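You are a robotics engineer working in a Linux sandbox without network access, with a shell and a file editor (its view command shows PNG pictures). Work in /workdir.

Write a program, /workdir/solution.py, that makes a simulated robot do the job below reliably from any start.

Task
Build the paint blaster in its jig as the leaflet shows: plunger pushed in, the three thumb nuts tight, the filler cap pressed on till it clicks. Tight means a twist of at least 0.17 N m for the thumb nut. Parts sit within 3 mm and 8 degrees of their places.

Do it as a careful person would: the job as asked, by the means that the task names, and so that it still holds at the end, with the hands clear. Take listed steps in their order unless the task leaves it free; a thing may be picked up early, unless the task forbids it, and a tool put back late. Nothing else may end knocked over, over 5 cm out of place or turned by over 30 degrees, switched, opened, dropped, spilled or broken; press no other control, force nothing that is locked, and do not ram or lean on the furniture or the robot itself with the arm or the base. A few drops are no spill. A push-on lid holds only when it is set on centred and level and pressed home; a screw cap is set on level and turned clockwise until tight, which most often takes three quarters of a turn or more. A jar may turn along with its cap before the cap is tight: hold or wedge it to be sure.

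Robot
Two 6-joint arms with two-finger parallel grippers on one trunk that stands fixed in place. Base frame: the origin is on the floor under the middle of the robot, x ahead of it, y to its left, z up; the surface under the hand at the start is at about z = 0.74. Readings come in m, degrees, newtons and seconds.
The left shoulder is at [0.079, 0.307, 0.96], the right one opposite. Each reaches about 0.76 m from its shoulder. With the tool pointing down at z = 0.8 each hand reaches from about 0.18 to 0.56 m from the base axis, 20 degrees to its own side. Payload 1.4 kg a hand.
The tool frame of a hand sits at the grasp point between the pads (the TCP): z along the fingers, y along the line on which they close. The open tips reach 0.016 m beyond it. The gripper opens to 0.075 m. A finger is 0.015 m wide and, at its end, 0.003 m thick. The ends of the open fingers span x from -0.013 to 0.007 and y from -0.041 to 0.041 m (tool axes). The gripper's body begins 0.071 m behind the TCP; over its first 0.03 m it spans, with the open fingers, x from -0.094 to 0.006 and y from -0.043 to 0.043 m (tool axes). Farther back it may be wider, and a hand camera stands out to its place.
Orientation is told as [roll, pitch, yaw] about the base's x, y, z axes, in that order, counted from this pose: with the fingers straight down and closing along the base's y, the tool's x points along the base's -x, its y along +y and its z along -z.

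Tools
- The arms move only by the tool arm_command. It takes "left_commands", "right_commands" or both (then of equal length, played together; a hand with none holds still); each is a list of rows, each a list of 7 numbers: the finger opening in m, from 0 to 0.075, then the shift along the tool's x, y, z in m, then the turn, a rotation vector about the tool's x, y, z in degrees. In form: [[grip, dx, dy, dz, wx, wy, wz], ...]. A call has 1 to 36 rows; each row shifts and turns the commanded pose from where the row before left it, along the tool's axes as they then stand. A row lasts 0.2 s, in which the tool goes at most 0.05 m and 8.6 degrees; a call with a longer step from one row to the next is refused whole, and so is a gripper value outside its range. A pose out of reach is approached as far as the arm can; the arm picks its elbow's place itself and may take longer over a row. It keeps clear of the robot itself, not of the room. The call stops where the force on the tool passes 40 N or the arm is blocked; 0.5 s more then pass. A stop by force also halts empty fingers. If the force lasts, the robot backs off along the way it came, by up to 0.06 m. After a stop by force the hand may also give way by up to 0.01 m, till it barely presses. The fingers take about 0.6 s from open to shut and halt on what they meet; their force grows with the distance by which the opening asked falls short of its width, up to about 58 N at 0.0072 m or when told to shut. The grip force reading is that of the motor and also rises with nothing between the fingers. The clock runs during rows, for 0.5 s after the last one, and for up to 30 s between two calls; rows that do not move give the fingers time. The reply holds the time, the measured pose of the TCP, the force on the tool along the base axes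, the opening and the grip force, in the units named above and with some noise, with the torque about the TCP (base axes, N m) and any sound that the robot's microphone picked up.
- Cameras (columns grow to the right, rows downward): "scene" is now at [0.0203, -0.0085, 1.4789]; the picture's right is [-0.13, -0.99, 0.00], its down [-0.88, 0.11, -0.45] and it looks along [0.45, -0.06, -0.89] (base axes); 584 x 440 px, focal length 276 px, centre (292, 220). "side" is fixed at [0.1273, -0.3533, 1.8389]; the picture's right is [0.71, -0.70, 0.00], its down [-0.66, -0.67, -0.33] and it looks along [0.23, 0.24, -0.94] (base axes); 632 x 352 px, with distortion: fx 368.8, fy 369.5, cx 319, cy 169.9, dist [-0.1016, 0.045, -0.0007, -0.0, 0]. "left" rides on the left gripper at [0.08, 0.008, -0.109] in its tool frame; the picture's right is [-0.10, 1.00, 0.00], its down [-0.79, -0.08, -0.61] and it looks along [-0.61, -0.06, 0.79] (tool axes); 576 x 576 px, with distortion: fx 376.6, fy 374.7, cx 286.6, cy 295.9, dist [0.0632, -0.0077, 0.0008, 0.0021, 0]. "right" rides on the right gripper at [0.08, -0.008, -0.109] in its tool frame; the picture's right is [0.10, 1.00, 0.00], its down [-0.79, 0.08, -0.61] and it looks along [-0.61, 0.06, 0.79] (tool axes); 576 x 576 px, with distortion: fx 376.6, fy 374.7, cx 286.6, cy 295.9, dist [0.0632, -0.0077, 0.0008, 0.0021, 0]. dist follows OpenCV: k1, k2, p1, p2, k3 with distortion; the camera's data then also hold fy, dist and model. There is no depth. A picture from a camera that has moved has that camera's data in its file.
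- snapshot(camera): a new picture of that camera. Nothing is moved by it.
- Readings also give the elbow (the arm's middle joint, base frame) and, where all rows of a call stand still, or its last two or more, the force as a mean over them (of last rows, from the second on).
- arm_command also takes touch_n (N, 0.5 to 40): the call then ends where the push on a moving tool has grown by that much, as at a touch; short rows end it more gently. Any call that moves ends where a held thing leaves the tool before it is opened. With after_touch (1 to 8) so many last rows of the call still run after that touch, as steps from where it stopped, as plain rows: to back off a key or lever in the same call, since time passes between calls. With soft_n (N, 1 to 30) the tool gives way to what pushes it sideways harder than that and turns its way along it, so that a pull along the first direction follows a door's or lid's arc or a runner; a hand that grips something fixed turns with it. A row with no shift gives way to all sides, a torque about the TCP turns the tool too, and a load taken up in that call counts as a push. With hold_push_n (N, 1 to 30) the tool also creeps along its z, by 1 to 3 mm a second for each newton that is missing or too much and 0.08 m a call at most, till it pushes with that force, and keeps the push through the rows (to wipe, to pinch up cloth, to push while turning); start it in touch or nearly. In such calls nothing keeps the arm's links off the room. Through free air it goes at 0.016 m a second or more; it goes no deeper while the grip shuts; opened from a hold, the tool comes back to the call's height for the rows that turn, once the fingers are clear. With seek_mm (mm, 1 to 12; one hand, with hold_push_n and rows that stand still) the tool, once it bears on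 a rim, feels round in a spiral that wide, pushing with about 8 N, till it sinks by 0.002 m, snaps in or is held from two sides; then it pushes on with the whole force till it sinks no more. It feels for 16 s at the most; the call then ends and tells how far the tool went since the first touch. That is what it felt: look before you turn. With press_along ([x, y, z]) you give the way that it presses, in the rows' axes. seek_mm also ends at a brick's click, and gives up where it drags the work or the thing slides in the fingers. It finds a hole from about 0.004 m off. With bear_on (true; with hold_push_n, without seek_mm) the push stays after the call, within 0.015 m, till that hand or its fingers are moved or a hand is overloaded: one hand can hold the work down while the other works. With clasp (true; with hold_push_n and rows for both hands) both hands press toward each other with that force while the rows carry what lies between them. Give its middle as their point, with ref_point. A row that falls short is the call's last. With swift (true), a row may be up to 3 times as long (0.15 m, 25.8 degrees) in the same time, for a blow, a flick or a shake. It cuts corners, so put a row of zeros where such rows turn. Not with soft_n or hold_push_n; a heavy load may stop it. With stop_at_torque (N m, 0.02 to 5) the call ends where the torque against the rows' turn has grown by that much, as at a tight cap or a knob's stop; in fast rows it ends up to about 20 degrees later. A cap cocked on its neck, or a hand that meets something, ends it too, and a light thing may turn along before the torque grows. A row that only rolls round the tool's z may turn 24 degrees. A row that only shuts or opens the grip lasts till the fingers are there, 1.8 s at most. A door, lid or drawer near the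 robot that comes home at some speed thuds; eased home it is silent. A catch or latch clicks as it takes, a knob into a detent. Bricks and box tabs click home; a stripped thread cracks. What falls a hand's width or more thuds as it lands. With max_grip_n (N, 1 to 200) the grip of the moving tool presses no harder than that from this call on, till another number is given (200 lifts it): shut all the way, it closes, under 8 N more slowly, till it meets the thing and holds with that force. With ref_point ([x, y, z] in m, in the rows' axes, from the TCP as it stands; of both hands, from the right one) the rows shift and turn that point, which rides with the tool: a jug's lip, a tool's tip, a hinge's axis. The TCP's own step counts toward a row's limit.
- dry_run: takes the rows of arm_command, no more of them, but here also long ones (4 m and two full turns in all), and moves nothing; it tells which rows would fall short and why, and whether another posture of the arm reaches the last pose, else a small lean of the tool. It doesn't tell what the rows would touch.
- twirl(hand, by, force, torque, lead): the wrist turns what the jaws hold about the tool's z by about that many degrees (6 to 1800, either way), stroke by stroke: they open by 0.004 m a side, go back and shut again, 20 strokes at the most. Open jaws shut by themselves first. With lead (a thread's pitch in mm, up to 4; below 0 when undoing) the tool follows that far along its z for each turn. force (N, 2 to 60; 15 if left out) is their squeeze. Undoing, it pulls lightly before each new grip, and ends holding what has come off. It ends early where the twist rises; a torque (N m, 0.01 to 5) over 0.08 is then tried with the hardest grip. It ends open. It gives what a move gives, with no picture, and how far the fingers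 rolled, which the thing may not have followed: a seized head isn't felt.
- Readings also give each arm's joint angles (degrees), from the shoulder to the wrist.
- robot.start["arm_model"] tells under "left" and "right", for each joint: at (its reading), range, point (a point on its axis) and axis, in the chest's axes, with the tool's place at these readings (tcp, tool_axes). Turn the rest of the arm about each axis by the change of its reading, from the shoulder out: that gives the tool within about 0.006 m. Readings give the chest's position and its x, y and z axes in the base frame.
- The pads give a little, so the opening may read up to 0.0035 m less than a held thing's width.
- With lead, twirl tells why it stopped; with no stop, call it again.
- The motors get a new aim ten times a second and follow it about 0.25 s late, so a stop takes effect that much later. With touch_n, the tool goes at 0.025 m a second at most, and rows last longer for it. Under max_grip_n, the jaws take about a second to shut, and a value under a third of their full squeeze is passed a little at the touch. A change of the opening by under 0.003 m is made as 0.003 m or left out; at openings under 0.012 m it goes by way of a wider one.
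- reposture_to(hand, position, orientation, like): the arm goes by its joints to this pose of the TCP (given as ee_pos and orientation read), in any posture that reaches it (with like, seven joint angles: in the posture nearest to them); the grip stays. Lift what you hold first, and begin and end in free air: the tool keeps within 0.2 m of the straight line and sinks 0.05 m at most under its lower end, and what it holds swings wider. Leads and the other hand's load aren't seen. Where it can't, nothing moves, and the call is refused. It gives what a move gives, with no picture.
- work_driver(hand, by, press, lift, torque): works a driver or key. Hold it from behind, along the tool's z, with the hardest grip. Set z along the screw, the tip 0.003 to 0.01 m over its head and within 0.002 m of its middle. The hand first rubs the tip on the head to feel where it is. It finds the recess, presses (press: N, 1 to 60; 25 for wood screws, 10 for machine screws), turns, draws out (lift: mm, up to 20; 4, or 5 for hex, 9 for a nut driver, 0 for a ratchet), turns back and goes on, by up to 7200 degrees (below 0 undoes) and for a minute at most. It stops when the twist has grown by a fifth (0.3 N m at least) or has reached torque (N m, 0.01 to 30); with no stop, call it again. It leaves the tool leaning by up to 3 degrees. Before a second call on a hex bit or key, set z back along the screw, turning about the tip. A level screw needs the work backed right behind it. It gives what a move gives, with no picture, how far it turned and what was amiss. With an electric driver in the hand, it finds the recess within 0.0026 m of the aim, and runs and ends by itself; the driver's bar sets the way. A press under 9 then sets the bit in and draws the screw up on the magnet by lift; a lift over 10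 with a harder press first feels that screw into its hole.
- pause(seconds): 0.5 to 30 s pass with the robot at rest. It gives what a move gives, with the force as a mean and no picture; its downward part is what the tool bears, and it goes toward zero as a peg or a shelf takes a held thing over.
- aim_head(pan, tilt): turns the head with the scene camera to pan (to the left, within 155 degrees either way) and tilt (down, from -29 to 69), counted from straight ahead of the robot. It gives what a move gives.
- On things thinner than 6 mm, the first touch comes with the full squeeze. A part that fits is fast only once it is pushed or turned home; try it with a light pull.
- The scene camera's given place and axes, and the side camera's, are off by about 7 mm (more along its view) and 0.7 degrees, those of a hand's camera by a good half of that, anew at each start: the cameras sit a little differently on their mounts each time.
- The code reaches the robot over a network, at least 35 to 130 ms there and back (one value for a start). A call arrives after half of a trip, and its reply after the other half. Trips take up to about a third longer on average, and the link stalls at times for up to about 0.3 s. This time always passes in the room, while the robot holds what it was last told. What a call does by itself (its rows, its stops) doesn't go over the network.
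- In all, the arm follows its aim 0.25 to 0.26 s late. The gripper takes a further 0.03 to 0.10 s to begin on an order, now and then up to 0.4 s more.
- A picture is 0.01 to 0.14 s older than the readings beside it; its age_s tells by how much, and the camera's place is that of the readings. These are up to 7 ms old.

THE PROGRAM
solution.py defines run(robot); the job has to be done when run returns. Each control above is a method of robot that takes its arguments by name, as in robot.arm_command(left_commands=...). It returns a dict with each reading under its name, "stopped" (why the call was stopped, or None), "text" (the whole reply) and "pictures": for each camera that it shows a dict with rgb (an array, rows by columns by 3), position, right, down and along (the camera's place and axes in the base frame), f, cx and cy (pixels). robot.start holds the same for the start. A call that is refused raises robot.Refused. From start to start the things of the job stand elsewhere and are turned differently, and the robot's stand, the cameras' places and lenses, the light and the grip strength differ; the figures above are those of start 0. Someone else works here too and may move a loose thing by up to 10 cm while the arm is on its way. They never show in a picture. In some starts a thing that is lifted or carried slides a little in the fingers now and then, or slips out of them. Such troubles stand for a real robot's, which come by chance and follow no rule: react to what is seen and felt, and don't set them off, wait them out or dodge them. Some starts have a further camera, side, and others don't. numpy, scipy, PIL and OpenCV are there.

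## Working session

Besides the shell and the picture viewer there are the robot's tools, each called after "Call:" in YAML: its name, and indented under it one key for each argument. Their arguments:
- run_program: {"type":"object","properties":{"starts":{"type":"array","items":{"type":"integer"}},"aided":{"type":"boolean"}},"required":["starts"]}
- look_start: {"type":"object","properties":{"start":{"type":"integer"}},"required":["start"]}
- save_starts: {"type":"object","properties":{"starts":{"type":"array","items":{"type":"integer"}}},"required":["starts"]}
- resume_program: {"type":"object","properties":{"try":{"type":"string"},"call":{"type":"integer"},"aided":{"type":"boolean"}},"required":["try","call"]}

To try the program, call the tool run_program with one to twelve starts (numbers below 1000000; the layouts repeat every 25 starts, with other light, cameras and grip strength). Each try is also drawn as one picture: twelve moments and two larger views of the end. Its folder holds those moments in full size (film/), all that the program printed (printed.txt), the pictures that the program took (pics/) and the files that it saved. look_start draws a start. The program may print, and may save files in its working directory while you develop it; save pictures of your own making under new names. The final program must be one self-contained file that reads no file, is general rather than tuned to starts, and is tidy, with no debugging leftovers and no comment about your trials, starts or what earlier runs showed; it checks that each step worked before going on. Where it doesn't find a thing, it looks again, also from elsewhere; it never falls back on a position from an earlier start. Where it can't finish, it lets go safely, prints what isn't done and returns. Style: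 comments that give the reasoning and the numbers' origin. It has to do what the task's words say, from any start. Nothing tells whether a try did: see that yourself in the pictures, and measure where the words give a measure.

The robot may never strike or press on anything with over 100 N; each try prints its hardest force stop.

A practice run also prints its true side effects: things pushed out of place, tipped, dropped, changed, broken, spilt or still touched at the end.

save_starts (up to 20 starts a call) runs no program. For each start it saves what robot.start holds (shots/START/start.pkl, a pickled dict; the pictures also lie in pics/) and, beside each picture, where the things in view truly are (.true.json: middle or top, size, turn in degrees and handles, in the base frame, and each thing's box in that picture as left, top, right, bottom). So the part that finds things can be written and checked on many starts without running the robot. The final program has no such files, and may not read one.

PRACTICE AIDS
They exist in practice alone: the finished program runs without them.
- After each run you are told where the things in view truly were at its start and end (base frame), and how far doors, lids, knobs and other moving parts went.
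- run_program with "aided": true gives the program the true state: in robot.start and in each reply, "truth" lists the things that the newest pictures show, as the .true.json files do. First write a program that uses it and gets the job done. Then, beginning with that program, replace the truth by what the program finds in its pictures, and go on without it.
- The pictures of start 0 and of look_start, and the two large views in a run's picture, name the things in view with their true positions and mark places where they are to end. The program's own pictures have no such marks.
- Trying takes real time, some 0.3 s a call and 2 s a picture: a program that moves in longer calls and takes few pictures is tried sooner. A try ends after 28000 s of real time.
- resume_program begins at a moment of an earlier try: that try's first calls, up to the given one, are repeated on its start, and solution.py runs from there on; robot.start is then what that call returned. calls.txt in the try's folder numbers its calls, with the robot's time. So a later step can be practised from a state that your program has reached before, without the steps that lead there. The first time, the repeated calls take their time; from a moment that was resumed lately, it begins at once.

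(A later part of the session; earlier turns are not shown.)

```bash
cd /workdir; cat src/a_geom.py src/b_vision.py
```

```text
import functools

import cv2
import numpy as np
from scipy.spatial.transform import Rotation

# ---------------------------------------------------------------------------------------------
# Geometry. All lengths are in mm and all poses are 4 x 4 matrices; only Arm talks in metres.
# ---------------------------------------------------------------------------------------------
X, Y, Z = np.eye(3)


def unit(v):
    v = np.asarray(v, float)
    return v / np.maximum(np.linalg.norm(v, axis=-1, keepdims=True), 1e-12)


def rot(v):
    """Rotation matrix of a rotation vector in radians."""
    return cv2.Rodrigues(np.array(v, float))[0]


def rotvec(R):
    return Rotation.from_matrix(R[:3, :3]).as_rotvec()


def pose(R=None, p=(0, 0, 0)):
    T = np.eye(4)
    T[:3, 3] = p
    if R is not None:
        T[:3, :3] = R
    return T


def shift(x=0.0, y=0.0, z=0.0):
    return pose(None, (x, y, z))


def turn(axis, degrees):
    return pose(rot(unit(axis) * np.radians(degrees)))


def flat(x, y, z, yaw):
    return shift(x, y, z) @ turn(Z, yaw)


def inv(T):
    return pose(T[:3, :3].T, -T[:3, :3].T @ T[:3, 3])


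def apply(T, P):
    return np.asarray(P, float) @ T[:3, :3].T + T[:3, 3]


def twist(v):
    """The pose of a small motion: a shift in mm, then a rotation vector in radians."""
    return pose(rot(v[3:]), v[:3])


def untwist(T):
    return np.r_[T[:3, 3], rotvec(T)]


def yaw_of(T):
    return np.degrees(np.arctan2(T[1, 0], T[0, 0]))


def tilt_of(T):
    return np.degrees(np.arccos(np.clip(T[2, 2], -1, 1)))


def wrap(degrees, period=360.0):
    return (degrees + period / 2) % period - period / 2


def gap(A, B):
    """Distance in mm and angle in degrees between two poses."""
    d = untwist(inv(A) @ B)
    return np.linalg.norm(d[:3]), np.degrees(np.linalg.norm(d[3:]))


def square_up(R):
    u, _, vt = np.linalg.svd(np.array(R, float))
    return u @ vt


# A solid is convex and given as a stack of rings of points: an array (rings, corners, 3).
def prism(outline, z0, z1):
    o = np.array(outline, float)
    return np.array([np.c_[o, np.full(len(o), z)] for z in (z0, z1)])


def box(x0, x1, y0, y1, z0, z1):
    return prism([(x0, y0), (x1, y0), (x1, y1), (x0, y1)], z0, z1)


def lathe(x, y, profile, n=16, phase=0.0):
    """Round solid about a vertical axis; the profile lists (radius, height)."""
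    a = (np.arange(n) + phase) * 2 * np.pi / n
    return np.array([np.c_[x + r * np.cos(a), y + r * np.sin(a), np.full(n, z)] for r, z in profile])


def post(x, y, r, z0, z1, n=16):
    return lathe(x, y, [(r, z0), (r, z1)], n)


def along_x(solid):
    """Lay a solid down, so that its z becomes x (and its x, y become y, z)."""
    return solid[..., [2, 0, 1]]


def inset(outline, d):
    o = np.array(outline, float)
    t = unit(np.roll(o, -1, 0) - o)
    n = np.c_[-t[:, 1], t[:, 0]]
    m = np.roll(n, 1, 0)
    return o + d * (n + m) / (1 + (n * m).sum(1))[:, None]


def walls(outline, thick, z0, z1, notches=()):
    """Walls inside an anticlockwise outline. A notch is (side, axis, from, to, sill height)."""
    o, i = np.array(outline, float), inset(outline, thick)
    out = []
    for k in range(len(o)):
        k1 = (k + 1) % len(o)
        a, b = o[k], i[k]
        for _, axis, c0, c1, sill in [n for n in notches if n[0] == k]:
            for c, top in ((c0, z1), (c1, sill)):
                a1, b1 = a.copy(), b.copy()
                a1[axis] = b1[axis] = c
                out.append(prism([a, a1, b1, b], z0, top))
                a, b = a1, b1
        out.append(prism([a, o[k1], i[k1], b], z0, z1))
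    return out


def pocket(x, y, dx, dy, z0, z1, thick, yaw=0.0):
    """Low walls round an opening of dx by dy with its middle at x, y."""
    a, b = dx / 2 + thick, dy / 2 + thick
    return [apply(flat(x, y, 0, yaw), s) for s in walls([(-a, -b), (a, -b), (a, b), (-a, b)], thick, z0, z1)]
# ---------------------------------------------------------------------------------------------
# Vision: bodies are modelled as convex solids, and their edges are laid over the pictures.
# ---------------------------------------------------------------------------------------------
# Colours of upward faces as the cameras show them (RGB). They only predict the sign and the hue
# of the step across an edge. The last number is 0 where the brightness can't be foretold: metal
# mirrors the lamps, and white plastic is brighter or darker than the table as the shadows fall.
PAINTS = {
    'table': (178, 174, 160, 1), 'wood': (225, 185, 125, 1), 'teal': (35, 160, 148, 1),
    'blue': (45, 80, 205, 1), 'purple': (115, 45, 165, 1), 'white': (225, 220, 203, 0),
    'orange': (240, 115, 35, 1), 'red': (220, 45, 40, 1), 'pink': (240, 75, 135, 1),
    'yellow': (235, 205, 40, 1), 'black': (50, 50, 50, 1), 'hole': (10, 10, 10, 1),
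    'metal': (125, 122, 118, 0), 'rod': (80, 80, 80, 1), 'finger': (48, 47, 44, 1),
}
PAINT_INDEX = {name: i for i, name in enumerate(PAINTS)}
PAINT_RGB = np.array([v[:3] for v in PAINTS.values()], float)
PAINT_SURE = np.array([v[3] for v in PAINTS.values()], bool)
# Brightness and two hue axes of the log of RGB. Shadows shift only the first.
OPPONENT = np.array([[1 / 3, 1 / 3, 1 / 3], [0.8, -0.8, 0], [0.5, 0.5, -1.0]], np.float32)


def tones(rgb):
    return np.log(np.asarray(rgb, np.float32) + 25) @ OPPONENT.T


def disc(d):
    return cv2.getStructuringElement(cv2.MORPH_ELLIPSE, (int(d) | 1,) * 2)


class Shape:
    """A body made of convex solids, with points along all its edges."""

    def __init__(self, items, step=2.0, rough=False):
        """items: (solid, name of its paint) pairs. A rough body is known by its texture alone."""
        verts, planes, edges = [], [], []
        for solid, _ in items:
            k, n = solid.shape[:2]
            idx = np.arange(k * n).reshape(k, n) + sum(map(len, verts))
            mid = solid.mean((0, 1))
            nxt = np.roll(solid, -1, 1)
            side = np.cross(nxt[1:] - solid[:-1], solid[1:] - nxt[:-1]).reshape(-1, 3)
            caps = [np.cross(solid[r] - mid, nxt[r] - mid).sum(0) for r in (0, -1)]
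            at = np.vstack([((solid[1:] + nxt[:-1]) / 2).reshape(-1, 3), solid[0].mean(0), solid[-1].mean(0)])
            normal = unit(np.vstack([side] + caps))
            normal *= np.where(((at - mid) * normal).sum(1) < 0, -1, 1)[:, None]
            f0 = sum(map(len, planes))
            face = np.arange((k - 1) * n).reshape(k - 1, n) + f0
            rings = np.vstack([np.full(n, f0 + (k - 1) * n), face, np.full(n, f0 + (k - 1) * n + 1)])
            for parts in ((idx, np.roll(idx, -1, 1), rings[:-1], rings[1:]),
                          (idx[:-1], idx[1:], np.roll(face, 1, 1), face)):
                edges.append(np.stack([a.ravel() for a in np.broadcast_arrays(*parts, len(verts))], 1))
            planes.append(np.c_[normal, -(at * normal).sum(1)])
            verts.append(solid.reshape(-1, 3))
        self.items, self.rough = items, rough
        self.paint = np.array([PAINT_INDEX[name] for _, name in items])
        self.verts, self.planes = np.vstack(verts), np.vstack(planes)
        self.faces = np.array([len(p) for p in planes])
        self.first_face = np.cumsum(self.faces) - self.faces
        self.first_vert = np.cumsum([0] + [len(v) for v in verts[:-1]])
        self.middle = (self.verts.min(0) + self.verts.max(0)) / 2
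        self.radius = np.linalg.norm(self.verts - self.middle, axis=1).max()
        e = np.vstack(edges)
        length = np.linalg.norm(self.verts[e[:, 1]] - self.verts[e[:, 0]], axis=1)
        e, length = e[length > 0.3], length[length > 0.3]
        count = np.maximum(1, np.round(length / step)).astype(int)
        self.frac = np.concatenate([(np.arange(c) + 0.5) / c for c in count])
        e, self.share = np.repeat(e, count, 0), np.repeat(length / count, count)
        a, b = self.verts[e[:, 0]], self.verts[e[:, 1]]
        self.ends, self.owner = e[:, :2], e[:, 4]
        self.points, self.tangents = a + (b - a) * self.frac[:, None], unit(b - a)
        self.n1, self.n2 = self.planes[e[:, 2], :3], self.planes[e[:, 3], :3]
        # Faces that meet at under 35 degrees are facets of something round: no crease shows.
        self.sharp = (self.n1 * self.n2).sum(1) < 0.82

    def depth_of(self, P):
        """How deep the points lie in the body; below zero outside, never more than they are away."""
        d = P @ self.planes[:, :3].T + self.planes[:, 3]
        return -np.maximum.reduceat(d, self.first_face, 1).min(1)


def cast(bodies, rays):
    """First hits of camera rays (z = 1) on (shape, pose in the camera) pairs.

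    Gives the depth, the face's normal, the paint and the index of the body (-1: none).
    """
    depth, normal = np.full(len(rays), np.inf), np.zeros((len(rays), 3))
    paint, who = np.zeros(len(rays), int), np.full(len(rays), -1)
    for index, (shape, T) in enumerate(bodies):
        V = apply(T, shape.verts)
        uv = V[:, :2] / np.maximum(V[:, 2:], 1e-3)
        lo, hi = np.minimum.reduceat(uv, shape.first_vert), np.maximum.reduceat(uv, shape.first_vert)
        near = np.nonzero(((rays[:, :2] >= lo.min(0)) & (rays[:, :2] <= hi.max(0))).all(1))[0]
        u, v = rays[near, :1], rays[near, 1:2]
        r, s = np.nonzero((u >= lo[:, 0]) & (u <= hi[:, 0]) & (v >= lo[:, 1]) & (v <= hi[:, 1]))
        if not len(r):
            continue
        r, count = near[r], shape.faces[s]
        start = np.cumsum(count) - count
        face = np.repeat(shape.first_face[s] - start, count) + np.arange(count.sum())
        n = shape.planes[:, :3] @ T[:3, :3].T
        d = shape.planes[:, 3] - n @ T[:3, 3]
        rate = n[face, 0] * np.repeat(rays[r, 0], count) + n[face, 1] * np.repeat(rays[r, 1], count) + n[face, 2]
        t = -d[face] / np.where(np.abs(rate) < 1e-9, 1e-9, rate)
        inward = rate <= -1e-9
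        enter = np.maximum.reduceat(np.where(inward, t, -np.inf), start)
        leave = np.minimum.reduceat(np.where(inward, np.inf, t), start)
        entry = np.maximum.reduceat(np.where(t == np.repeat(enter, count), face, 0), start)
        hit = np.nonzero((enter < leave) & (enter > 0) & (enter < depth[r]))[0]
        hit = hit[np.argsort(-enter[hit])]
        depth[r[hit]], normal[r[hit]] = enter[hit], n[entry[hit]]
        paint[r[hit]], who[r[hit]] = shape.paint[s[hit]], index
    return depth, normal, paint, who


class Picture:
    """One picture with its lens. `cam` is the camera's pose: as told at first, then as corrected."""

    def __init__(self, data):
        self.rgb = np.asarray(data['rgb'])
        self.size = np.array(self.rgb.shape[1::-1])
        self.f = np.array([data['f'], data.get('fy') or data['f']], float)
        self.c = np.array([data['cx'], data['cy']], float)
        self.dist = np.zeros(5) if data.get('dist') is None else np.array(data['dist'], float)
        axes = np.array([data['right'], data['down'], data['along']], float).T
        self.cam = self.told = pose(square_up(axes), np.array(data['position']) * 1000)
        self.layers = {}

    def project(self, P):
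        """Pixels of points given in the camera's frame."""
        z = np.maximum(P[..., 2], 1)
        x, y = P[..., 0] / z, P[..., 1] / z
        r = np.minimum(x * x + y * y, 2.5)
        k1, k2, p1, p2, k3 = self.dist
        g = 1 + r * (k1 + r * (k2 + r * k3))
        return np.stack([x * g + 2 * p1 * x * y + p2 * (r + 2 * x * x),
                         y * g + p1 * (r + 2 * y * y) + 2 * p2 * x * y], -1) * self.f + self.c

    def pixels(self, P):
        return self.project(apply(inv(self.cam), P))

    def rays(self, px):
        K = np.array([[self.f[0], 0, self.c[0]], [0, self.f[1], self.c[1]], [0, 0, 1]])
        xy = cv2.undistortPoints(np.array(px, float).reshape(-1, 1, 2), K, self.dist).reshape(-1, 2)
        return np.c_[xy, np.ones(len(xy))]

    def on_level(self, px, z):
        """Where the pixels' rays meet the level z."""
        r = self.rays(px) @ self.cam[:3, :3].T
        return self.cam[:3, 3] + r * ((z - self.cam[2, 3]) / np.minimum(r[:, 2:], -1e-3))

    def inside(self, px, margin=3):
        return ((px > margin) & (px < self.size - 1 - margin)).all(-1)

    def scale(self, p):
        """Pixels to the mm at a point."""
        return self.f[0] / max(apply(inv(self.cam), p)[2], 20)

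    def layer(self, blur, pitch=0):
        """The picture smoothed; with a pitch in pixels, bright just where it has stripes that fine."""
        if (blur, pitch) not in self.layers:
            image = self.rgb.astype(np.float32)
            if pitch:
                grey = np.log(cv2.GaussianBlur(image.mean(2), (0, 0), 0.6) + 25)
                lines = np.maximum(*(cv2.morphologyEx(grey, op, disc(pitch * 0.8 + 2))
                                     for op in (cv2.MORPH_TOPHAT, cv2.MORPH_BLACKHAT)))
                lines = cv2.morphologyEx(np.clip((lines - 0.06) / 0.1, 0, 1), cv2.MORPH_CLOSE, disc(pitch * 1.2))
                image = np.dstack([60 + 100 * cv2.morphologyEx(lines, cv2.MORPH_OPEN, disc(pitch * 1.6))] * 3)
            self.layers[blur, pitch] = cv2.GaussianBlur(image, (0, 0), blur)
        return self.layers[blur, pitch]


def sample(image, px):
    px = px.astype(np.float32)
    return cv2.remap(image, px[..., 0], px[..., 1], cv2.INTER_LINEAR, borderMode=cv2.BORDER_REPLICATE)


class Edges:
    """The edge points of one body that should show in a picture, and the colour step across each."""

    def __init__(self, pic, shape, T, others=(), most=600):
        self.pic, self.shape = pic, shape
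        # The turns of the spring are 3.4 mm apart.
        self.pitch = max(2, round(3.4 * pic.scale(apply(T, shape.middle)))) if shape.rough else 0
        eye = inv(pic.cam)
        bodies = [(s, eye @ B) for s, B in [(shape, T)] + list(others)]
        T, up = bodies[0][1], eye[:3, 2]
        sight = inv(T)[:3, 3] - shape.points
        a, b = (sight * shape.n1).sum(1) > 0, (sight * shape.n2).sum(1) > 0
        i = np.nonzero((a != b) | (a & shape.sharp))[0]
        P = apply(T, shape.points[i])
        keep = pic.inside(pic.project(P)) & (P[:, 2] > 20) & (np.hypot(P[:, 0], P[:, 1]) < 1.55 * P[:, 2])
        thin = max(1.0, keep.sum() / most)
        self.framed = keep.mean() if len(keep) else 0.0
        keep = np.nonzero(keep)[0][np.arange(0, keep.sum() - 0.5, thin).astype(int)]
        i, P = i[keep], P[keep]
        # Two rays pass a hair to either side of each point and tell what is seen there.
        across = np.cross(P, shape.tangents[i] @ T[:3, :3].T)
        slant = np.linalg.norm(across, axis=1) / np.linalg.norm(P, axis=1)
        both = np.vstack([P + 0.06 * unit(across), P - 0.06 * unit(across)])
        depth, normal, paint, who = (v.reshape((2, len(i)) + v.shape[1:]) for v in cast(bodies, both / both[:, 2:]))
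        # Light comes from above: upright faces get about a third of what level ones get.
        normal[who < 0] = up
        shade = 0.38 + 0.62 * np.clip(normal @ up, -0.2, 1)
        look = tones(PAINT_RGB[paint] * shade[..., None])
        step = look[0] - look[1]
        self.outline = paint[0] != paint[1]
        if shape.rough:
            step = np.outer((who[0] == 0) * 1.0 - (who[1] == 0), X)
        # Shadows change the brightness and not the hue, so the hue leads wherever it changes.
        coloured = np.linalg.norm(step[:, 1:], axis=1) > 0.3
        sure = PAINT_SURE[paint].all(0) | (paint == PAINT_INDEX['white']).all(0) | shape.rough
        self.gain = np.where(coloured[:, None], (0.3, 1, 1), 1)
        step *= self.gain
        step[~sure, 0] = 0
        self.signed = coloured | (sure & (np.linalg.norm(step, axis=1) > 0.15))
        self.step, self.index = unit(step), i
        # An outline between two paints is a true step; a crease is rounded and only shaded.
        self.weight = np.where(self.outline, 1.0, 0.5) * np.minimum(
            thin * shape.share[i] * slant * pic.f[0] / P[:, 2] / 4, 1.5)
        hidden = depth.max(0) < P[:, 2] - 1.0
        self.clear = self.framed * (1 - (hidden & (who > 0).any(0)).sum() / max(len(i), 1))
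        shows = self.signed | (~sure & (self.outline | ((normal[0] * normal[1]).sum(1) < 0.82)))
        own = (who == 0).any(0) & ((who == 0) | (depth > P[:, 2] - 1.0)).all(0)
        self.only(~hidden & own & (slant > 0.2) & shows)

    def only(self, keep):
        for name in ('index', 'step', 'gain', 'signed', 'outline', 'weight'):
            setattr(self, name, getattr(self, name)[keep])
        return self

    def lay(self, T):
        """The points' pixels, the normals there, and how a pixel moves as its point moves in the body."""
        T = inv(self.pic.cam) @ T
        P = apply(T, self.shape.points[self.index])
        px = self.pic.project(P)
        slope = np.stack([self.pic.project(P + 0.05 * T[:3, k]) - px for k in range(3)], 2) / 0.05
        t = unit(np.einsum('nij,nj->ni', slope, self.shape.tangents[self.index]))
        return px, np.c_[-t[:, 1], t[:, 0]], slope

    def likeness(self, rise):
        """How much of each rise (points, places, tones) is of the kind that the point expects."""
        rise = rise * self.gain[:, None].astype(np.float32)
        along = np.maximum(np.einsum('nsc,nc->ns', rise, self.step.astype(np.float32)), 0)
        whole = np.sqrt(np.einsum('nsc,nsc->ns', rise, rise)) + 1e-6
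        # Edges between two greys are faint; they count from half the strength on.
        return np.where(self.signed[:, None], along ** 3 / whole ** 2, 2 * whole)

    def match(self, T, reach):
        """Offsets in pixels to the like steps in the picture, sought about `reach` pixels round.

        Also gives how sure each is (0 to 1) and how it changes as the point moves in the body's axes.
        """
        px, n, slope = self.lay(T)
        coarse = max(1, round(reach / 3))
        image = self.pic.layer(0.6 * coarse, self.pitch)
        half = round(2.5 * reach / coarse + 2)
        s = np.arange(-half, half + 0.1, 0.5) * coarse
        line, t = px[:, None] + n[:, None] * s[:, None], n[:, None, ::-1] * (1, -1)
        v = sum(sample(image, line + k * t) for k in (-1.2, 0, 1.2)) / 3
        # Steps are taken relative to one level for each line: a log would pull them to the dark side.
        level = v[:, np.abs(s) <= reach + 1.5].mean(1, keepdims=True) + 25
        g = self.likeness(((v[:, 2:] - v[:, :-2]) / level) @ OPPONENT.T)
        left, mid, right = g[:, :-2], g[:, 1:-1], g[:, 2:]
        at = s[2:-2] + 0.25 * coarse * (left - right) / np.minimum(left - 2 * mid + right, -1e-9)
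        # Each peak votes by its strength (a step of 6% a pixel counts half) and by its nearness.
        vote = np.where((mid >= left) & (mid > right), mid ** 2 / (mid ** 2 + 0.06 ** 2), 0)
        at = np.where(vote > 0, at, 0)
        vote *= np.exp(-0.5 * (at / reach) ** 2)
        total = np.maximum(vote.sum(1), 1e-9)
        offset = (vote * at).sum(1) / total
        spread = (vote * (at - offset[:, None]) ** 2).sum(1) / total
        sure = np.minimum(total, 1) / (1 + spread / (0.4 + 0.25 * reach ** 2))
        return offset, sure, np.einsum('ni,nij->nj', n, slope)


def spread_of(mm, degrees):
    """Six standard deviations, in the units of a twist."""
    return np.r_[np.broadcast_to(mm, 3), np.radians(np.broadcast_to(degrees, 3))]


class Fit:
    """Draws a body's edges onto those in a picture, from coarse to fine.

    The body is expected at `prior`, give or take `spread` along and about the axes of `frame`.
    T is the pose found, score the share of its edges that the picture bears out, and info the
    information that the picture gives on a twist in that frame.
    """

    def __init__(self, pic, shape, T, spread, reach, others=(), frame=None, prior=None, most=600):
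        prior = T if prior is None else prior
        self.frame = F = shift(*apply(prior, shape.middle)) if frame is None else frame
        self.T, self.score, self.info, self.clear, self.length = T, 0.0, np.zeros((6, 6)), 0.0, 0.0
        for reach in [r for r in (24, 16, 11, 7.5, 5, 3.3, 2.2, 1.5) if r <= reach] + [1.0]:
            edges = Edges(pic, shape, self.T, others, most)
            if reach > 3 and edges.outline.sum() > 12:
                edges.only(edges.outline)
            if len(edges.index) < 6:
                self.score = 0.0
                return
            for _ in range(3):
                offset, sure, G = edges.match(self.T, reach)
                B = inv(F) @ self.T
                G = G @ B[:3, :3].T
                J = np.c_[G, np.cross(apply(B, shape.points[edges.index]), G)]
                # The points' errors aren't independent: one of unit weight is taken as good to a pixel.
                w = sure * edges.weight / max(1.0, reach / 2) ** 2
                self.info = J.T @ (J * w[:, None])
                away = untwist(B @ inv(prior) @ F)
                d = np.linalg.solve(self.info + np.diag(spread ** -2.0), J.T @ (w * offset) - away / spread ** 2)
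                self.T = F @ twist(d) @ B
            self.score = np.average(sure, weights=edges.weight)
            self.clear, self.length = edges.clear, 4 * edges.weight.sum()


def search(pic, shape, T, radius, turns, others=(), count=4, pivot=None):
    """The likeliest poses of a body that lies as at T, but shifted and turned on its level."""
    middle = apply(T, shape.middle if pivot is None else pivot)
    scale = pic.scale(middle)
    # The grid is a 15th of the body's radius wide, but between 1.3 and 5 pixels.
    cell = np.clip(shape.radius * scale / 15, 1.3, 5)
    steps = np.arange(-round(radius * scale / cell), round(radius * scale / cell) + 1) * cell / scale
    grid = np.array([(x, y, 0) for x in steps for y in steps if np.hypot(x, y) <= radius + 1])
    eye, found, slopes = inv(pic.cam), [], None
    for angle in turns:
        B = shift(*middle) @ turn(Z, angle) @ shift(*-middle) @ T
        edges = Edges(pic, shape, B, most=160)
        if len(edges.index) < 8:
            continue
        if slopes is None:
            blur = round(cell * 0.6, 1)
            slopes = np.dstack(np.gradient(tones(pic.layer(blur, edges.pitch)) * (blur / 0.6) ** 0.5, axis=(1, 0)))
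        n = edges.lay(B)[1].astype(np.float32)[:, None]
        px = pic.project(apply(eye @ B, shape.points[edges.index])[:, None] + grid @ eye[:3, :3].T)
        g = slopes[tuple(np.clip(px + 0.5, 0, pic.size - 1).astype(int).T[::-1].swapaxes(1, 2))]
        like = edges.likeness(g[..., :3] * n[..., :1] + g[..., 3:] * n[..., 1:])
        stray = edges.likeness(g[..., :3] * n[..., 1:] - g[..., 3:] * n[..., :1])
        # A step counts if it runs along the edge, not across it.
        vote = like ** 2 / (like ** 2 + 6 * stray ** 2 + 0.04 ** 2) * pic.inside(px)
        score = edges.weight @ vote / edges.weight.sum()
        for k in np.argsort(-score)[:12]:
            found.append((score[k], shift(*grid[k]) @ B))
    best = []
    for _, B in sorted(found, key=lambda f: -f[0]):
        if all(np.abs(apply(B, shape.verts) - apply(C, shape.verts)).max() > 3.5 * cell / scale for C in best):
            best.append(B)
            if len(best) == count:
                break
    return [Fit(pic, shape, B, spread_of((6, 6, 1.5), (0.7, 0.7, 8)), 1.7 * cell, others, most=250) for B in best]


def patches(mask):
    """The pixels of each connected patch of a mask, the largest first."""
    count, labels, stats, _ = cv2.connectedComponentsWithStats(mask.astype(np.uint8))
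    return [np.argwhere(labels == k)[:, ::-1] for k in 1 + np.argsort(-stats[1:count, 4]) if stats[k, 4] >= 12]


def hued(pic, paint, table):
    """A mask of the pixels in that paint. The hue is counted from the table's, which undoes a colour cast."""
    hue = tones(pic.layer(0.6))[..., 1:]
    hue = hue - np.median(hue[table], axis=0)
    like = (tones(PAINTS[paint][:3]) - tones(PAINTS['table'][:3]))[1:]
    along = hue @ like / (like @ like)
    # The nearest two paints, yellow and orange, are 21 degrees of hue apart.
    same = (along > 0.45) & (along < 1.9) & (hue @ unit(like) > np.cos(np.radians(19)) * np.linalg.norm(hue, axis=2))
    return cv2.morphologyEx(same.astype(np.uint8), cv2.MORPH_OPEN, disc(3)) > 0
```

```bash
cd /workdir; cat src/c_models.py src/d_arm.py
```

```text
# ---------------------------------------------------------------------------------------------
# The things. Their sizes are measured from close pictures of the kit and of the grippers.
# ---------------------------------------------------------------------------------------------
TABLE = 740.0       # the world's z is counted so that the table is here; each arm is calibrated to it
BOARD = 8.0         # thickness of the jig's board
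AXIS = 17.0         # height above the board of the axis that the inner parts share


def painted(paint, *solids):
    return [(solid, paint) for solid in solids]


def rod(y, z, profile, n=16):
    """Round solid along x; the profile lists (radius, x)."""
    return along_x(lathe(y, z, profile, n))


def hole(x, y, r, z):
    return post(x, y, r, z - 1, z + 0.1, 12)


# The blaster's frame: x toward the muzzle, y toward the tank, z up from the board, and the origin
# at the lower rear corner of the body.
BODY = [(3.9, 0), (214.2, 0), (220, 5.8), (220, 64.7), (214.9, 69.8), (11.9, 69.8), (0, 57.9), (0, 3.9)]
HANDLE = [(4, -0.2), (-13.3, -74.4), (-8.4, -80.1), (19.7, -80.1), (26.9, -73.6), (43.6, -0.2)]
STUDS = [(16.8, 54.1), (206.2, 34.1), (8.8, -66.2)]


def jig_items():
    teal = [prism(BODY, 0, 2.9), prism(HANDLE, 0, 2.9), post(57.9, 13.5, 7.2, 2.9, 11)]
    teal += walls(BODY, 2.9, 2.9, 16, [(0, 0, 48.9, 66.9, 10.4), (2, 1, 15.2, 26.7, 12),
                                       (2, 1, 45.3, 58.5, 10.9), (4, 0, 97.7, 80.2, 8.8)])
    teal += walls(HANDLE, 2.9, 2.9, 16) + [post(89, y, 2.3, 2.9, 20.5, 12) for y in (19.9, 49.9)]
    teal += [post(x, y, 4.5, 2.9, 31.5) for x, y in STUDS]
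    # Pockets: middle, opening, turn, height of the floor and of the rim.
    for x, y, dx, dy, yaw, floor, rim in ((152.1, 20.9, 80.1, 28, 0, 3.1, 9), (147.1, 52, 73.8, 15.6, 0, 8.9, 12.3),
                                          (201.3, 52, 19.6, 17.7, 0, 7.6, 10.4), (37.9, 30, 21.6, 12.7, 0, 10.5, 16.1),
                                          (16.9, -31.3, 21.6, 41.7, -13, 4, 9.6)):
        teal += pocket(x, y, dx, dy, 2.9, rim, 3.3, yaw)
        teal.append(apply(flat(x, y, 0, yaw), box(-dx / 2, dx / 2, -dy / 2, dy / 2, 1, floor)))
    pegs = [(6, -86.7), (90, -7), (185.1, -6.7), (-6.6, 29.8), (40, 76.2), (185.1, 76.3), (226.5, 35.7)]
    return (painted('teal', *teal) + painted('black', *[post(x, y, 5.6, 0, 5, 12) for x, y in pegs])
            + painted('metal', post(57.9, 13.5, 1.8, 11, 27, 8), *[post(x, y, 3.1, 31.5, 44, 12) for x, y in STUDS])
            + painted('wood', box(-30, 270, -98.3, 133.2, -BOARD, 0)))


JIG = Shape(jig_items(), 2.5)
# The leaflet leans back by 30 degrees; its frame is at the middle of its foot, x away from the reader.
LEAFLET = Shape(painted('white', apply(turn(Y, 30), box(0, 3, -210, 210, 0, 303))), 8)
# The corners of the table top; the jig is screwed to it.
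TOP = np.array([(-520, -190), (775, 460)])
# The plate that the arms stand on, in the base frame.
PLATFORM = Shape(painted('black', box(-100, 160, -450, 450, 800, 895)), 12)

# A finger in the tool frame: z, far edge (the near edge is x = 6), inner and outer face from the pad.
FINGER = [(16, -4.9, 0, 2.8), (4, -15.9, 0, 4.9), (-8, -26.7, 0.55, 6.8), (-22, -39.3, 1.4, 11.9),
          (-36, -52.6, 2.1, 18.5), (-54, -85, 2.1, 27), (-68, -100, 2.1, 27)]


@functools.cache
def hand_shape(opening, pieces='fingers roots body wrist'):
    """The gripper at that opening in whole mm, or some pieces of it."""
    solids = {'fingers': [], 'roots': [], 'body': [box(-96, 6, -52, 52, -96, -65)],
              'wrist': [apply(shift(87, 0, -119) @ turn(Y, -37.6), box(-13, 13, -22, 22, -13, 13)),
                        box(-14, 85, -14, 14, -122, -110), post(-44, 0, 32, -130, -96, 8),
                        post(-44, 0, 85, -210, -130, 8)]}
    for s in (1, -1):
        rings = np.array([[(x, s * (opening / 2 + y), z) for x, y in ((far, a), (6, a), (6, b), (far, b))]
                          for z, far, a, b in FINGER])
        for k in range(len(rings) - 1):
            solids['fingers' if k < 4 else 'roots'].append(rings[k:k + 2])
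    return Shape(painted('finger', *[s for name in pieces.split() for s in solids[name]]),
                 4 if 'wrist' in pieces else 2)


class Kind:
    """A kind of part, in a frame that has z = 0 under it and its axes as in the blaster.

    seats: its places in the blaster. period: the turn after which it looks the same (0: round).
    grips: (x, y, direction of closing or None for any, width, height of the finger tips, height at
    which the pads should bear, shifts allowed along the pads). rim: how high it sits if it misses
    its seat. squeeze: the grip in N.
    """

    def __init__(self, name, items, seats, period, grips, rim, squeeze=25, rough=False):
        self.name, self.seats, self.period, self.grips = name, seats, period, grips
        self.rim, self.squeeze = rim, squeeze
        self.shape = Shape(items, 1.5 if np.ptp(np.vstack([s[0] for s, _ in items]), axis=0).max() < 120 else 3, rough)
        # The portion in the first paint is what shows as a patch: its middle, and its size, long side first.
        self.paint = items[0][1]
        V = np.vstack([s.reshape(-1, 3) for s, paint in items if paint == self.paint])
        self.patch, self.size = (V.min(0) + V.max(0)) / 2, np.r_[np.sort(np.ptp(V, axis=0)[:2])[::-1], np.ptp(V[:, 2])]


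def rounded_box(a, b, h, r):
    c = np.radians([90 * k + 30 * j for k in range(4) for j in range(4)])
    corner = np.repeat([(1, 1), (-1, 1), (-1, -1), (1, -1)], 4, 0) * (a - r, b - r)
    return np.array([np.c_[corner + r * max(np.cos(t), 0.01) * np.c_[np.cos(c), np.sin(c)],
                           np.full(16, (r if k < 4 else h - r) + r * np.sin(t))]
                     for k, t in enumerate(np.radians([-90, -60, -30, 0, 0, 30, 60, 90]))])


def spool(paint, half, flange, side, r):
    """A tube between two square flanges."""
    return painted(paint, rod(0, side, [(r, flange - half), (r, half - flange)], 20),
                   *[box(x, x + flange, -side, side, 0, 2 * side) for x in (-half, half - flange)])


def tank_items():
    # The body is a super-ellipsoid: a little fuller than an ellipsoid, seen from the side.
    t = np.radians(np.linspace(-82, 82, 12))
    body = lathe(0, 0, np.c_[np.cos(t) ** 0.72, np.sign(t) * np.abs(np.sin(t)) ** 0.72], 28)
    neck = apply(shift(-11.3, 0, 18) @ turn(Z, 90), rod(0, 0, [(7.9, -32.5), (7.9, -20)]))
    return painted('pink', body * (48, 25.9, 18.3) + (0, 0, 18), post(15.6, 0, 7.9, 18, 42), neck,
                   *[box(-22.4, -0.2, y, y + 3.7, 7.3, 28.7) for y in (-36.2, -28.5)])


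CHAMBER = Kind('air chamber', painted('blue', rounded_box(10.85, 21, 25.8, 4.5)), [flat(16.9, -31.3, 4, -13)], 180,
               [(0, 0, 0, 22, 13.5, 18, (0, -6, 6)), (0, 0, 90, 42, 13.5, 18, (0,))], 5.6)
VALVE = Kind('valve block',
             painted('purple', prism([(-15.1, -21.1), (-11.2, -25), (14.9, -25), (14.9, 25), (-11.2, 25),
                                      (-15.1, 21.1)], 0.7, 24.1))
             + painted('hole', hole(0, -15, 2.8, 24.1), hole(0, 15, 2.8, 24.1))
             + painted('metal', *[rod(y, 13.7, [(2.9, 14.9), (2.9, 19.4)], 12) for y in (-15, 15)]),
             [flat(89, 34.9, 3, 0)], 360, [(0, 0, 0, 30, 12, 18, (0,)), (0, 0, 90, 50, 14.5, 19, (0,))], 17.5)
CYLINDER = Kind('pump cylinder',
                spool('white', 40, 5.2, 14, 12.2) + painted('hole', rod(0, 14, [(5.5, 39), (5.5, 40.1)])),
                [flat(152.1, 20.9, 3, 0)], 360, [(0, 0, 90, 24.5, 9, 14, (0, -10, 10))], 6)
PLUNGER = Kind('plunger', painted('yellow', box(31.2, 48, -11, 11, 0, 22))
               + painted('rod', rod(0, 11, [(3.8, -48), (4.8, -47), (4.8, 31.2)])),
               [flat(197, 20.9, AXIS - 11, 0)], 360, [(39.6, 0, 90, 22, 5, 13, (0,))], 4, 40)
NOZZLE = Kind('nozzle', painted('orange', box(-22.5, -3.1, -9, 9, 0, 18), rod(0, 9, [(5.7, -3.1), (5.7, 8.2)]),
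                                rod(0, 9, [(8.8, 8.2), (8.8, 15.2), (4.6, 22.5)])),
              [flat(214.1, 52, 8, 0)], 360,
              [(0, 0, 0, 45, 4.5, 9, (0,)), (-12.8, 0, 90, 18, 8.5, 13, (0, -5, 5))], 2.5)
BARREL = Kind('barrel', spool('metal', 37, 4.8, 8, 6.1), [flat(147.1, 52, 9, 0)], 180,
              [(0, 0, 90, 12.2, 4.3, 8, (0, -10, 10))], 3.3)
SPRING = Kind('spring', painted('metal', rod(0, 6.5, [(6.7, -11), (6.7, 11)])), [flat(37.9, 30, 10.5, 0)], 180,
              [(0, 0, 0, 22, 6.3, 9, (0,)), (0, 0, 90, 13, 3, 6.5, (0,))], 5.6, 15, rough=True)
TRIGGER = Kind('trigger',
               painted('red', post(0, 0, 8.2, 0.4, 11.6),
                       *[prism(o, 0.4, 11.6) for o in ([(-5, 0), (5.7, 0), (3.1, 22), (-4.7, 22)],
                                                       [(-6, 0), (-6.1, -27.8), (1.7, -25.9), (6.8, 0)],
                                                       [(-6.1, -27.8), (1.9, -38.9), (7.7, -41), (1.7, -25.9)])])
               + painted('hole', hole(0, 0, 2.4, 11.6)),
               [flat(57.9, 13.5, 11, 0)], 360, [(0, 0, 0, 16.4, 4.5, 8, (0, -2.5, 2.5))], 16)
TANK = Kind('tank', tank_items(), [flat(100.3, 98.8, AXIS - 18, 0)], 360,
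            [(-11.3, -31.5, 0, 22.2, 18.5, 23, (0,)), (0, 0, 90, 51.8, 10, 18, (0,))], 7, 40)
COVER = Kind('cover', painted('teal', prism(BODY, 0, 15.8), prism(HANDLE, 0, 15.8))
             + painted('yellow', box(48.6, 143.5, 24.4, 37.6, 15.8, 25.4))
             + painted('hole', *[hole(x, y, 3.5, 15.8) for x, y in STUDS])
             + painted('white', *[box(x, x + 4.1, 13.4, 59, 15, 16.1) for x in (157.7, 166.7, 175.7)]),
             [flat(0, 0, 16, 0)], 360, [(90, 31, 90, 13.5, 17.5, 22, (0, -12, 12))], 15, 55)
NUT = Kind('thumb nut', painted('black', post(0, 0, 11.7, 0.3, 10.6, 24)) + painted('hole', hole(0, 0, 3.3, 10.6)),
           [flat(x, y, 32, 0) for x, y in STUDS], 0, [(0, 0, None, 23.4, 2.5, 7, (0,))], 12)
CAP = Kind('filler cap', painted('yellow', post(0, 0, 11.3, 0.6, 11.3, 24)), [TANK.seats[0] @ shift(15.6, 0, 33)], 0,
           [(0, 0, None, 22.6, 3.5, 8, (0,))], 9)
# A wooden rest for the plunger, which has to stay where it is.
REST = Kind('plunger rest', painted('wood', box(-62, 62, -32, 32, 0, 5)), [], 180, [], 0)
# The leaflet's order, steps 2 to 10.
ORDER = [CHAMBER, VALVE, CYLINDER, PLUNGER, NOZZLE, BARREL, SPRING, TRIGGER, TANK, COVER, NUT, NUT, NUT, CAP]
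# ---------------------------------------------------------------------------------------------
# The arms. Link lengths and joint ranges are those of robot.start['arm_model']; both arms are
# alike once the joints are counted the same way round.
# ---------------------------------------------------------------------------------------------
UPPER, FORE, BEND = 264.0, 252.24, 13.76      # the elbow is straight when it reads BEND degrees
FLIP = pose(np.diag([-1.0, 1.0, -1.0]))       # the tool's axes when the fingers point straight down
WRIST_TO_TOOL = shift(-44, 0, -166.3) @ FLIP
# The joints keep 5 degrees off their stops, and the elbow 22 off the straight, where it loses control.
LOWEST, HIGHEST = np.array([(-110, -83, 36, -83, -83, -113), (110, 113, 170, 83, 83, 113)], float)
WIDE = 75.0         # the widest opening
CRUISE = TABLE + 72     # the studs end 52 above the table; hand and load travel 20 higher
# What the readings don't know: joint offsets (degrees), the place of the arm's foot (mm), the
# camera's seat (mm, radians) and the play in the gears (degrees), which is new after every move.
ERROR_SPREAD = np.r_[[3.0] * 6, [12.0] * 3, spread_of(4.5, 0.45), [0.16] * 6]
OFFSETS, FOOT, SEAT, PLAY = slice(0, 6), slice(6, 9), slice(9, 15), slice(15, 21)


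def forward(q):
    """The tool's pose, seen from the arm's foot, for six joint angles in degrees."""
    return (turn(Z, q[0]) @ shift(20) @ turn(Y, q[1]) @ shift(z=UPPER) @ turn(Y, q[2] - 90) @ shift(245, 0, 60)
            @ turn(Y, q[3] - 90) @ shift(z=-74) @ turn(X, q[4]) @ turn(Z, q[5]) @ WRIST_TO_TOOL)


def inverse(T):
    """The joint angles with the elbow up. Out of reach, the elbow comes out bent backward."""
    W = T @ inv(WRIST_TO_TOOL)
    swing = np.degrees(np.arctan2(W[1, 3], W[0, 3]))
    W = turn(Z, -swing) @ W
    pitch = np.arctan2(W[0, 2], W[2, 2])
    out, up = W[0, 3] + 74 * np.sin(pitch) - 20, W[2, 3] + 74 * np.cos(pitch)
    c = (out ** 2 + up ** 2 - UPPER ** 2 - FORE ** 2) / (2 * UPPER * FORE)
    elbow = np.arccos(max(c, -1)) if c < 1 else 1 - c
    lean = np.arctan2(out, up) - np.arctan2(FORE * np.sin(elbow), UPPER + FORE * np.cos(elbow))
    q = np.degrees([0, lean, elbow, pitch - lean - elbow, -np.arcsin(W[1, 2]), np.arctan2(W[1, 0], W[1, 1])])
    return q + (swing, 0, BEND, 180 - BEND, 0, 0)


def eased(poses, mm, degrees):
    """Poses along a path, at most that far apart, which start and end slowly."""
    steps = np.array([untwist(inv(A) @ B) for A, B in zip(poses, poses[1:])])
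    length = np.maximum(np.linalg.norm(steps[:, :3], axis=1) / mm,
                        np.degrees(np.linalg.norm(steps[:, 3:], axis=1)) / degrees) + 1e-6
    t = np.linspace(0, 1, int(1.5 * length.sum()) + 2)[1:]
    at = np.interp(t * t * (3 - 2 * t) * length.sum(), np.r_[0, np.cumsum(length)], np.arange(len(poses)))
    index = np.minimum(at.astype(int), len(steps) - 1)
    return [poses[i] @ twist(steps[i] * (s - i)) for i, s in zip(index, at)]


def slopes_of(predict, errors):
    back, probes = inv(predict(errors)), np.diag(ERROR_SPREAD * 1e-4)
    return np.array([untwist(back @ predict(errors + e)) for e in probes]).T / probes.diagonal()


def tool_at(p, yaw, lean=0.0, roll=0.0):
    """The tool at p with its camera behind it as seen along yaw, and the fingers leaning forward."""
    return flat(*p, yaw) @ turn(Y, -lean) @ turn(X, roll) @ FLIP


class Arm:
    """One arm with its camera. It takes and gives true poses in the world, and learns its own errors."""

    def __init__(self, robot, name):
        self.robot, self.name = robot, name
        self.side = 1 if name == 'left' else -1
        self.foot = np.array(robot.start['chest position']) * 1000 + (60, 300 * self.side, 0)
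        self.errors, self.doubt = np.zeros(len(ERROR_SPREAD)), np.diag(ERROR_SPREAD ** 2)
        self.opening = WIDE
        self.take(robot.start)
        self.aim = self.read
        self.told_seat = inv(self.read) @ Picture(robot.start['pictures'][name]).told

    def take(self, reply):
        turned = Rotation.from_euler('xyz', reply[self.name + '_orientation'], degrees=True).as_matrix()
        self.read = pose(turned, np.array(reply[self.name + '_ee_pos']) * 1000) @ FLIP
        self.width = reply[self.name + '_gripper_width'] * 1000
        self.stopped = reply['stopped']

    def placed(self, read, errors):
        q = inverse(shift(*-self.foot) @ read) + errors[OFFSETS] + errors[PLAY]
        return shift(*self.foot + errors[FOOT]) @ forward(q)

    @property
    def tool(self):
        return self.placed(self.read, self.errors)

    def seat(self, errors=None):
        """The camera's pose in the tool frame."""
        return self.told_seat @ twist((self.errors if errors is None else errors)[SEAT])

    def joints(self, T):
        """What the joints read when the tool truly is at T."""
        return inverse(shift(*-self.foot - self.errors[FOOT]) @ T) - self.errors[OFFSETS] - self.errors[PLAY]

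    def slack(self, T):
        """Degrees that the joints have to spare at T; below zero it is out of reach."""
        q = self.joints(T)
        return min((q - LOWEST).min(), (HIGHEST - q).min())

    def reading_at(self, T):
        return shift(*self.foot) @ forward(self.joints(T))

    def camera(self, errors):
        return self.placed(self.read, errors) @ self.seat(errors)

    def bearing(self, p):
        return np.degrees(np.arctan2(p[1] - self.foot[1], p[0] - self.foot[0]))

    def facing(self, swing, out, z, lean=0.0):
        """The tool that far out from the foot, with its wrist straight."""
        return tool_at(apply(flat(*self.foot[:2], z, swing), (out, 0, 0)), swing, lean)

    def spread(self, predict):
        """The standard deviations of a pose that `predict` tells from the errors."""
        H = slopes_of(predict, self.errors)
        return np.sqrt((H @ self.doubt @ H.T).diagonal())

    def learn(self, predict, seen, cover):
        """Iterated Kalman step: such a pose was seen, with that covariance."""
        x = self.errors
        for _ in range(3):
            H = slopes_of(predict, x)
            gain = self.doubt @ H.T @ np.linalg.inv(H @ self.doubt @ H.T + cover)
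            x = self.errors + gain @ (untwist(inv(predict(x)) @ seen) + H @ (x - self.errors))
        self.errors, self.doubt = x, self.doubt - gain @ H @ self.doubt

    def loosen(self, share):
        """After a move, that share of the play is unknown again."""
        keep = np.ones(len(self.errors))
        keep[PLAY] = np.sqrt(1 - share)
        self.errors = self.errors * keep
        self.doubt = self.doubt * np.outer(keep, keep) + np.diag((1 - keep ** 2) * ERROR_SPREAD ** 2)

    def send(self, rows, **options):
        """Runs rows of (shift in mm, turn in radians). Gives False if the robot stopped them."""
        for k in range(0, len(rows), 36):
            batch = [[self.opening / 1000, *(r[:3] / 1000).tolist(), *np.degrees(r[3:]).tolist()] for r in rows[k:k + 36]]
            self.take(self.robot.arm_command(**{self.name + '_commands': batch}, **options))
            for row in rows[k:k + 36]:
                self.aim = self.aim @ twist(row)
            if self.stopped or 'hold_push_n' in options:
                self.aim = self.read
            if self.stopped:
                return False
        return True

    def move(self, *legs, mm=40.0, degrees=8.0, afresh=False, **options):
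        """Moves through the legs, each a pose or a list of poses, and comes to rest after each.

        Friction holds the tool a mm or two off its aim. A short move carries that lag along, as it
        will be much the same at the end; after a long one it is new, so that one aims afresh.
        """
        lag = np.eye(4) if afresh else inv(self.read) @ self.aim
        path = [self.aim]
        for leg in legs:
            path += eased([path[-1]] + [self.reading_at(T) @ lag for T in np.reshape(leg, (-1, 4, 4))], mm, degrees)
        done = self.send([untwist(inv(A) @ B) for A, B in zip(path, path[1:])], **options)
        if afresh:
            # The lag that returns every time is sag; counting it into the aim makes up for it.
            self.aim = self.aim @ twist(0.35 * untwist(inv(self.aim) @ self.read))
        return done

    def fingers(self, opening, **options):
        self.opening = float(np.clip(opening, 0, WIDE))
        self.send(np.zeros((3, 6)), **options)

    def snapshot(self):
        pic = Picture(self.robot.snapshot(camera=self.name)['pictures'][self.name])
        # The camera's told place is the newest reading, and with more digits.
        self.read = pic.told @ inv(self.told_seat)
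        pic.cam = self.camera(self.errors)
        return pic
```

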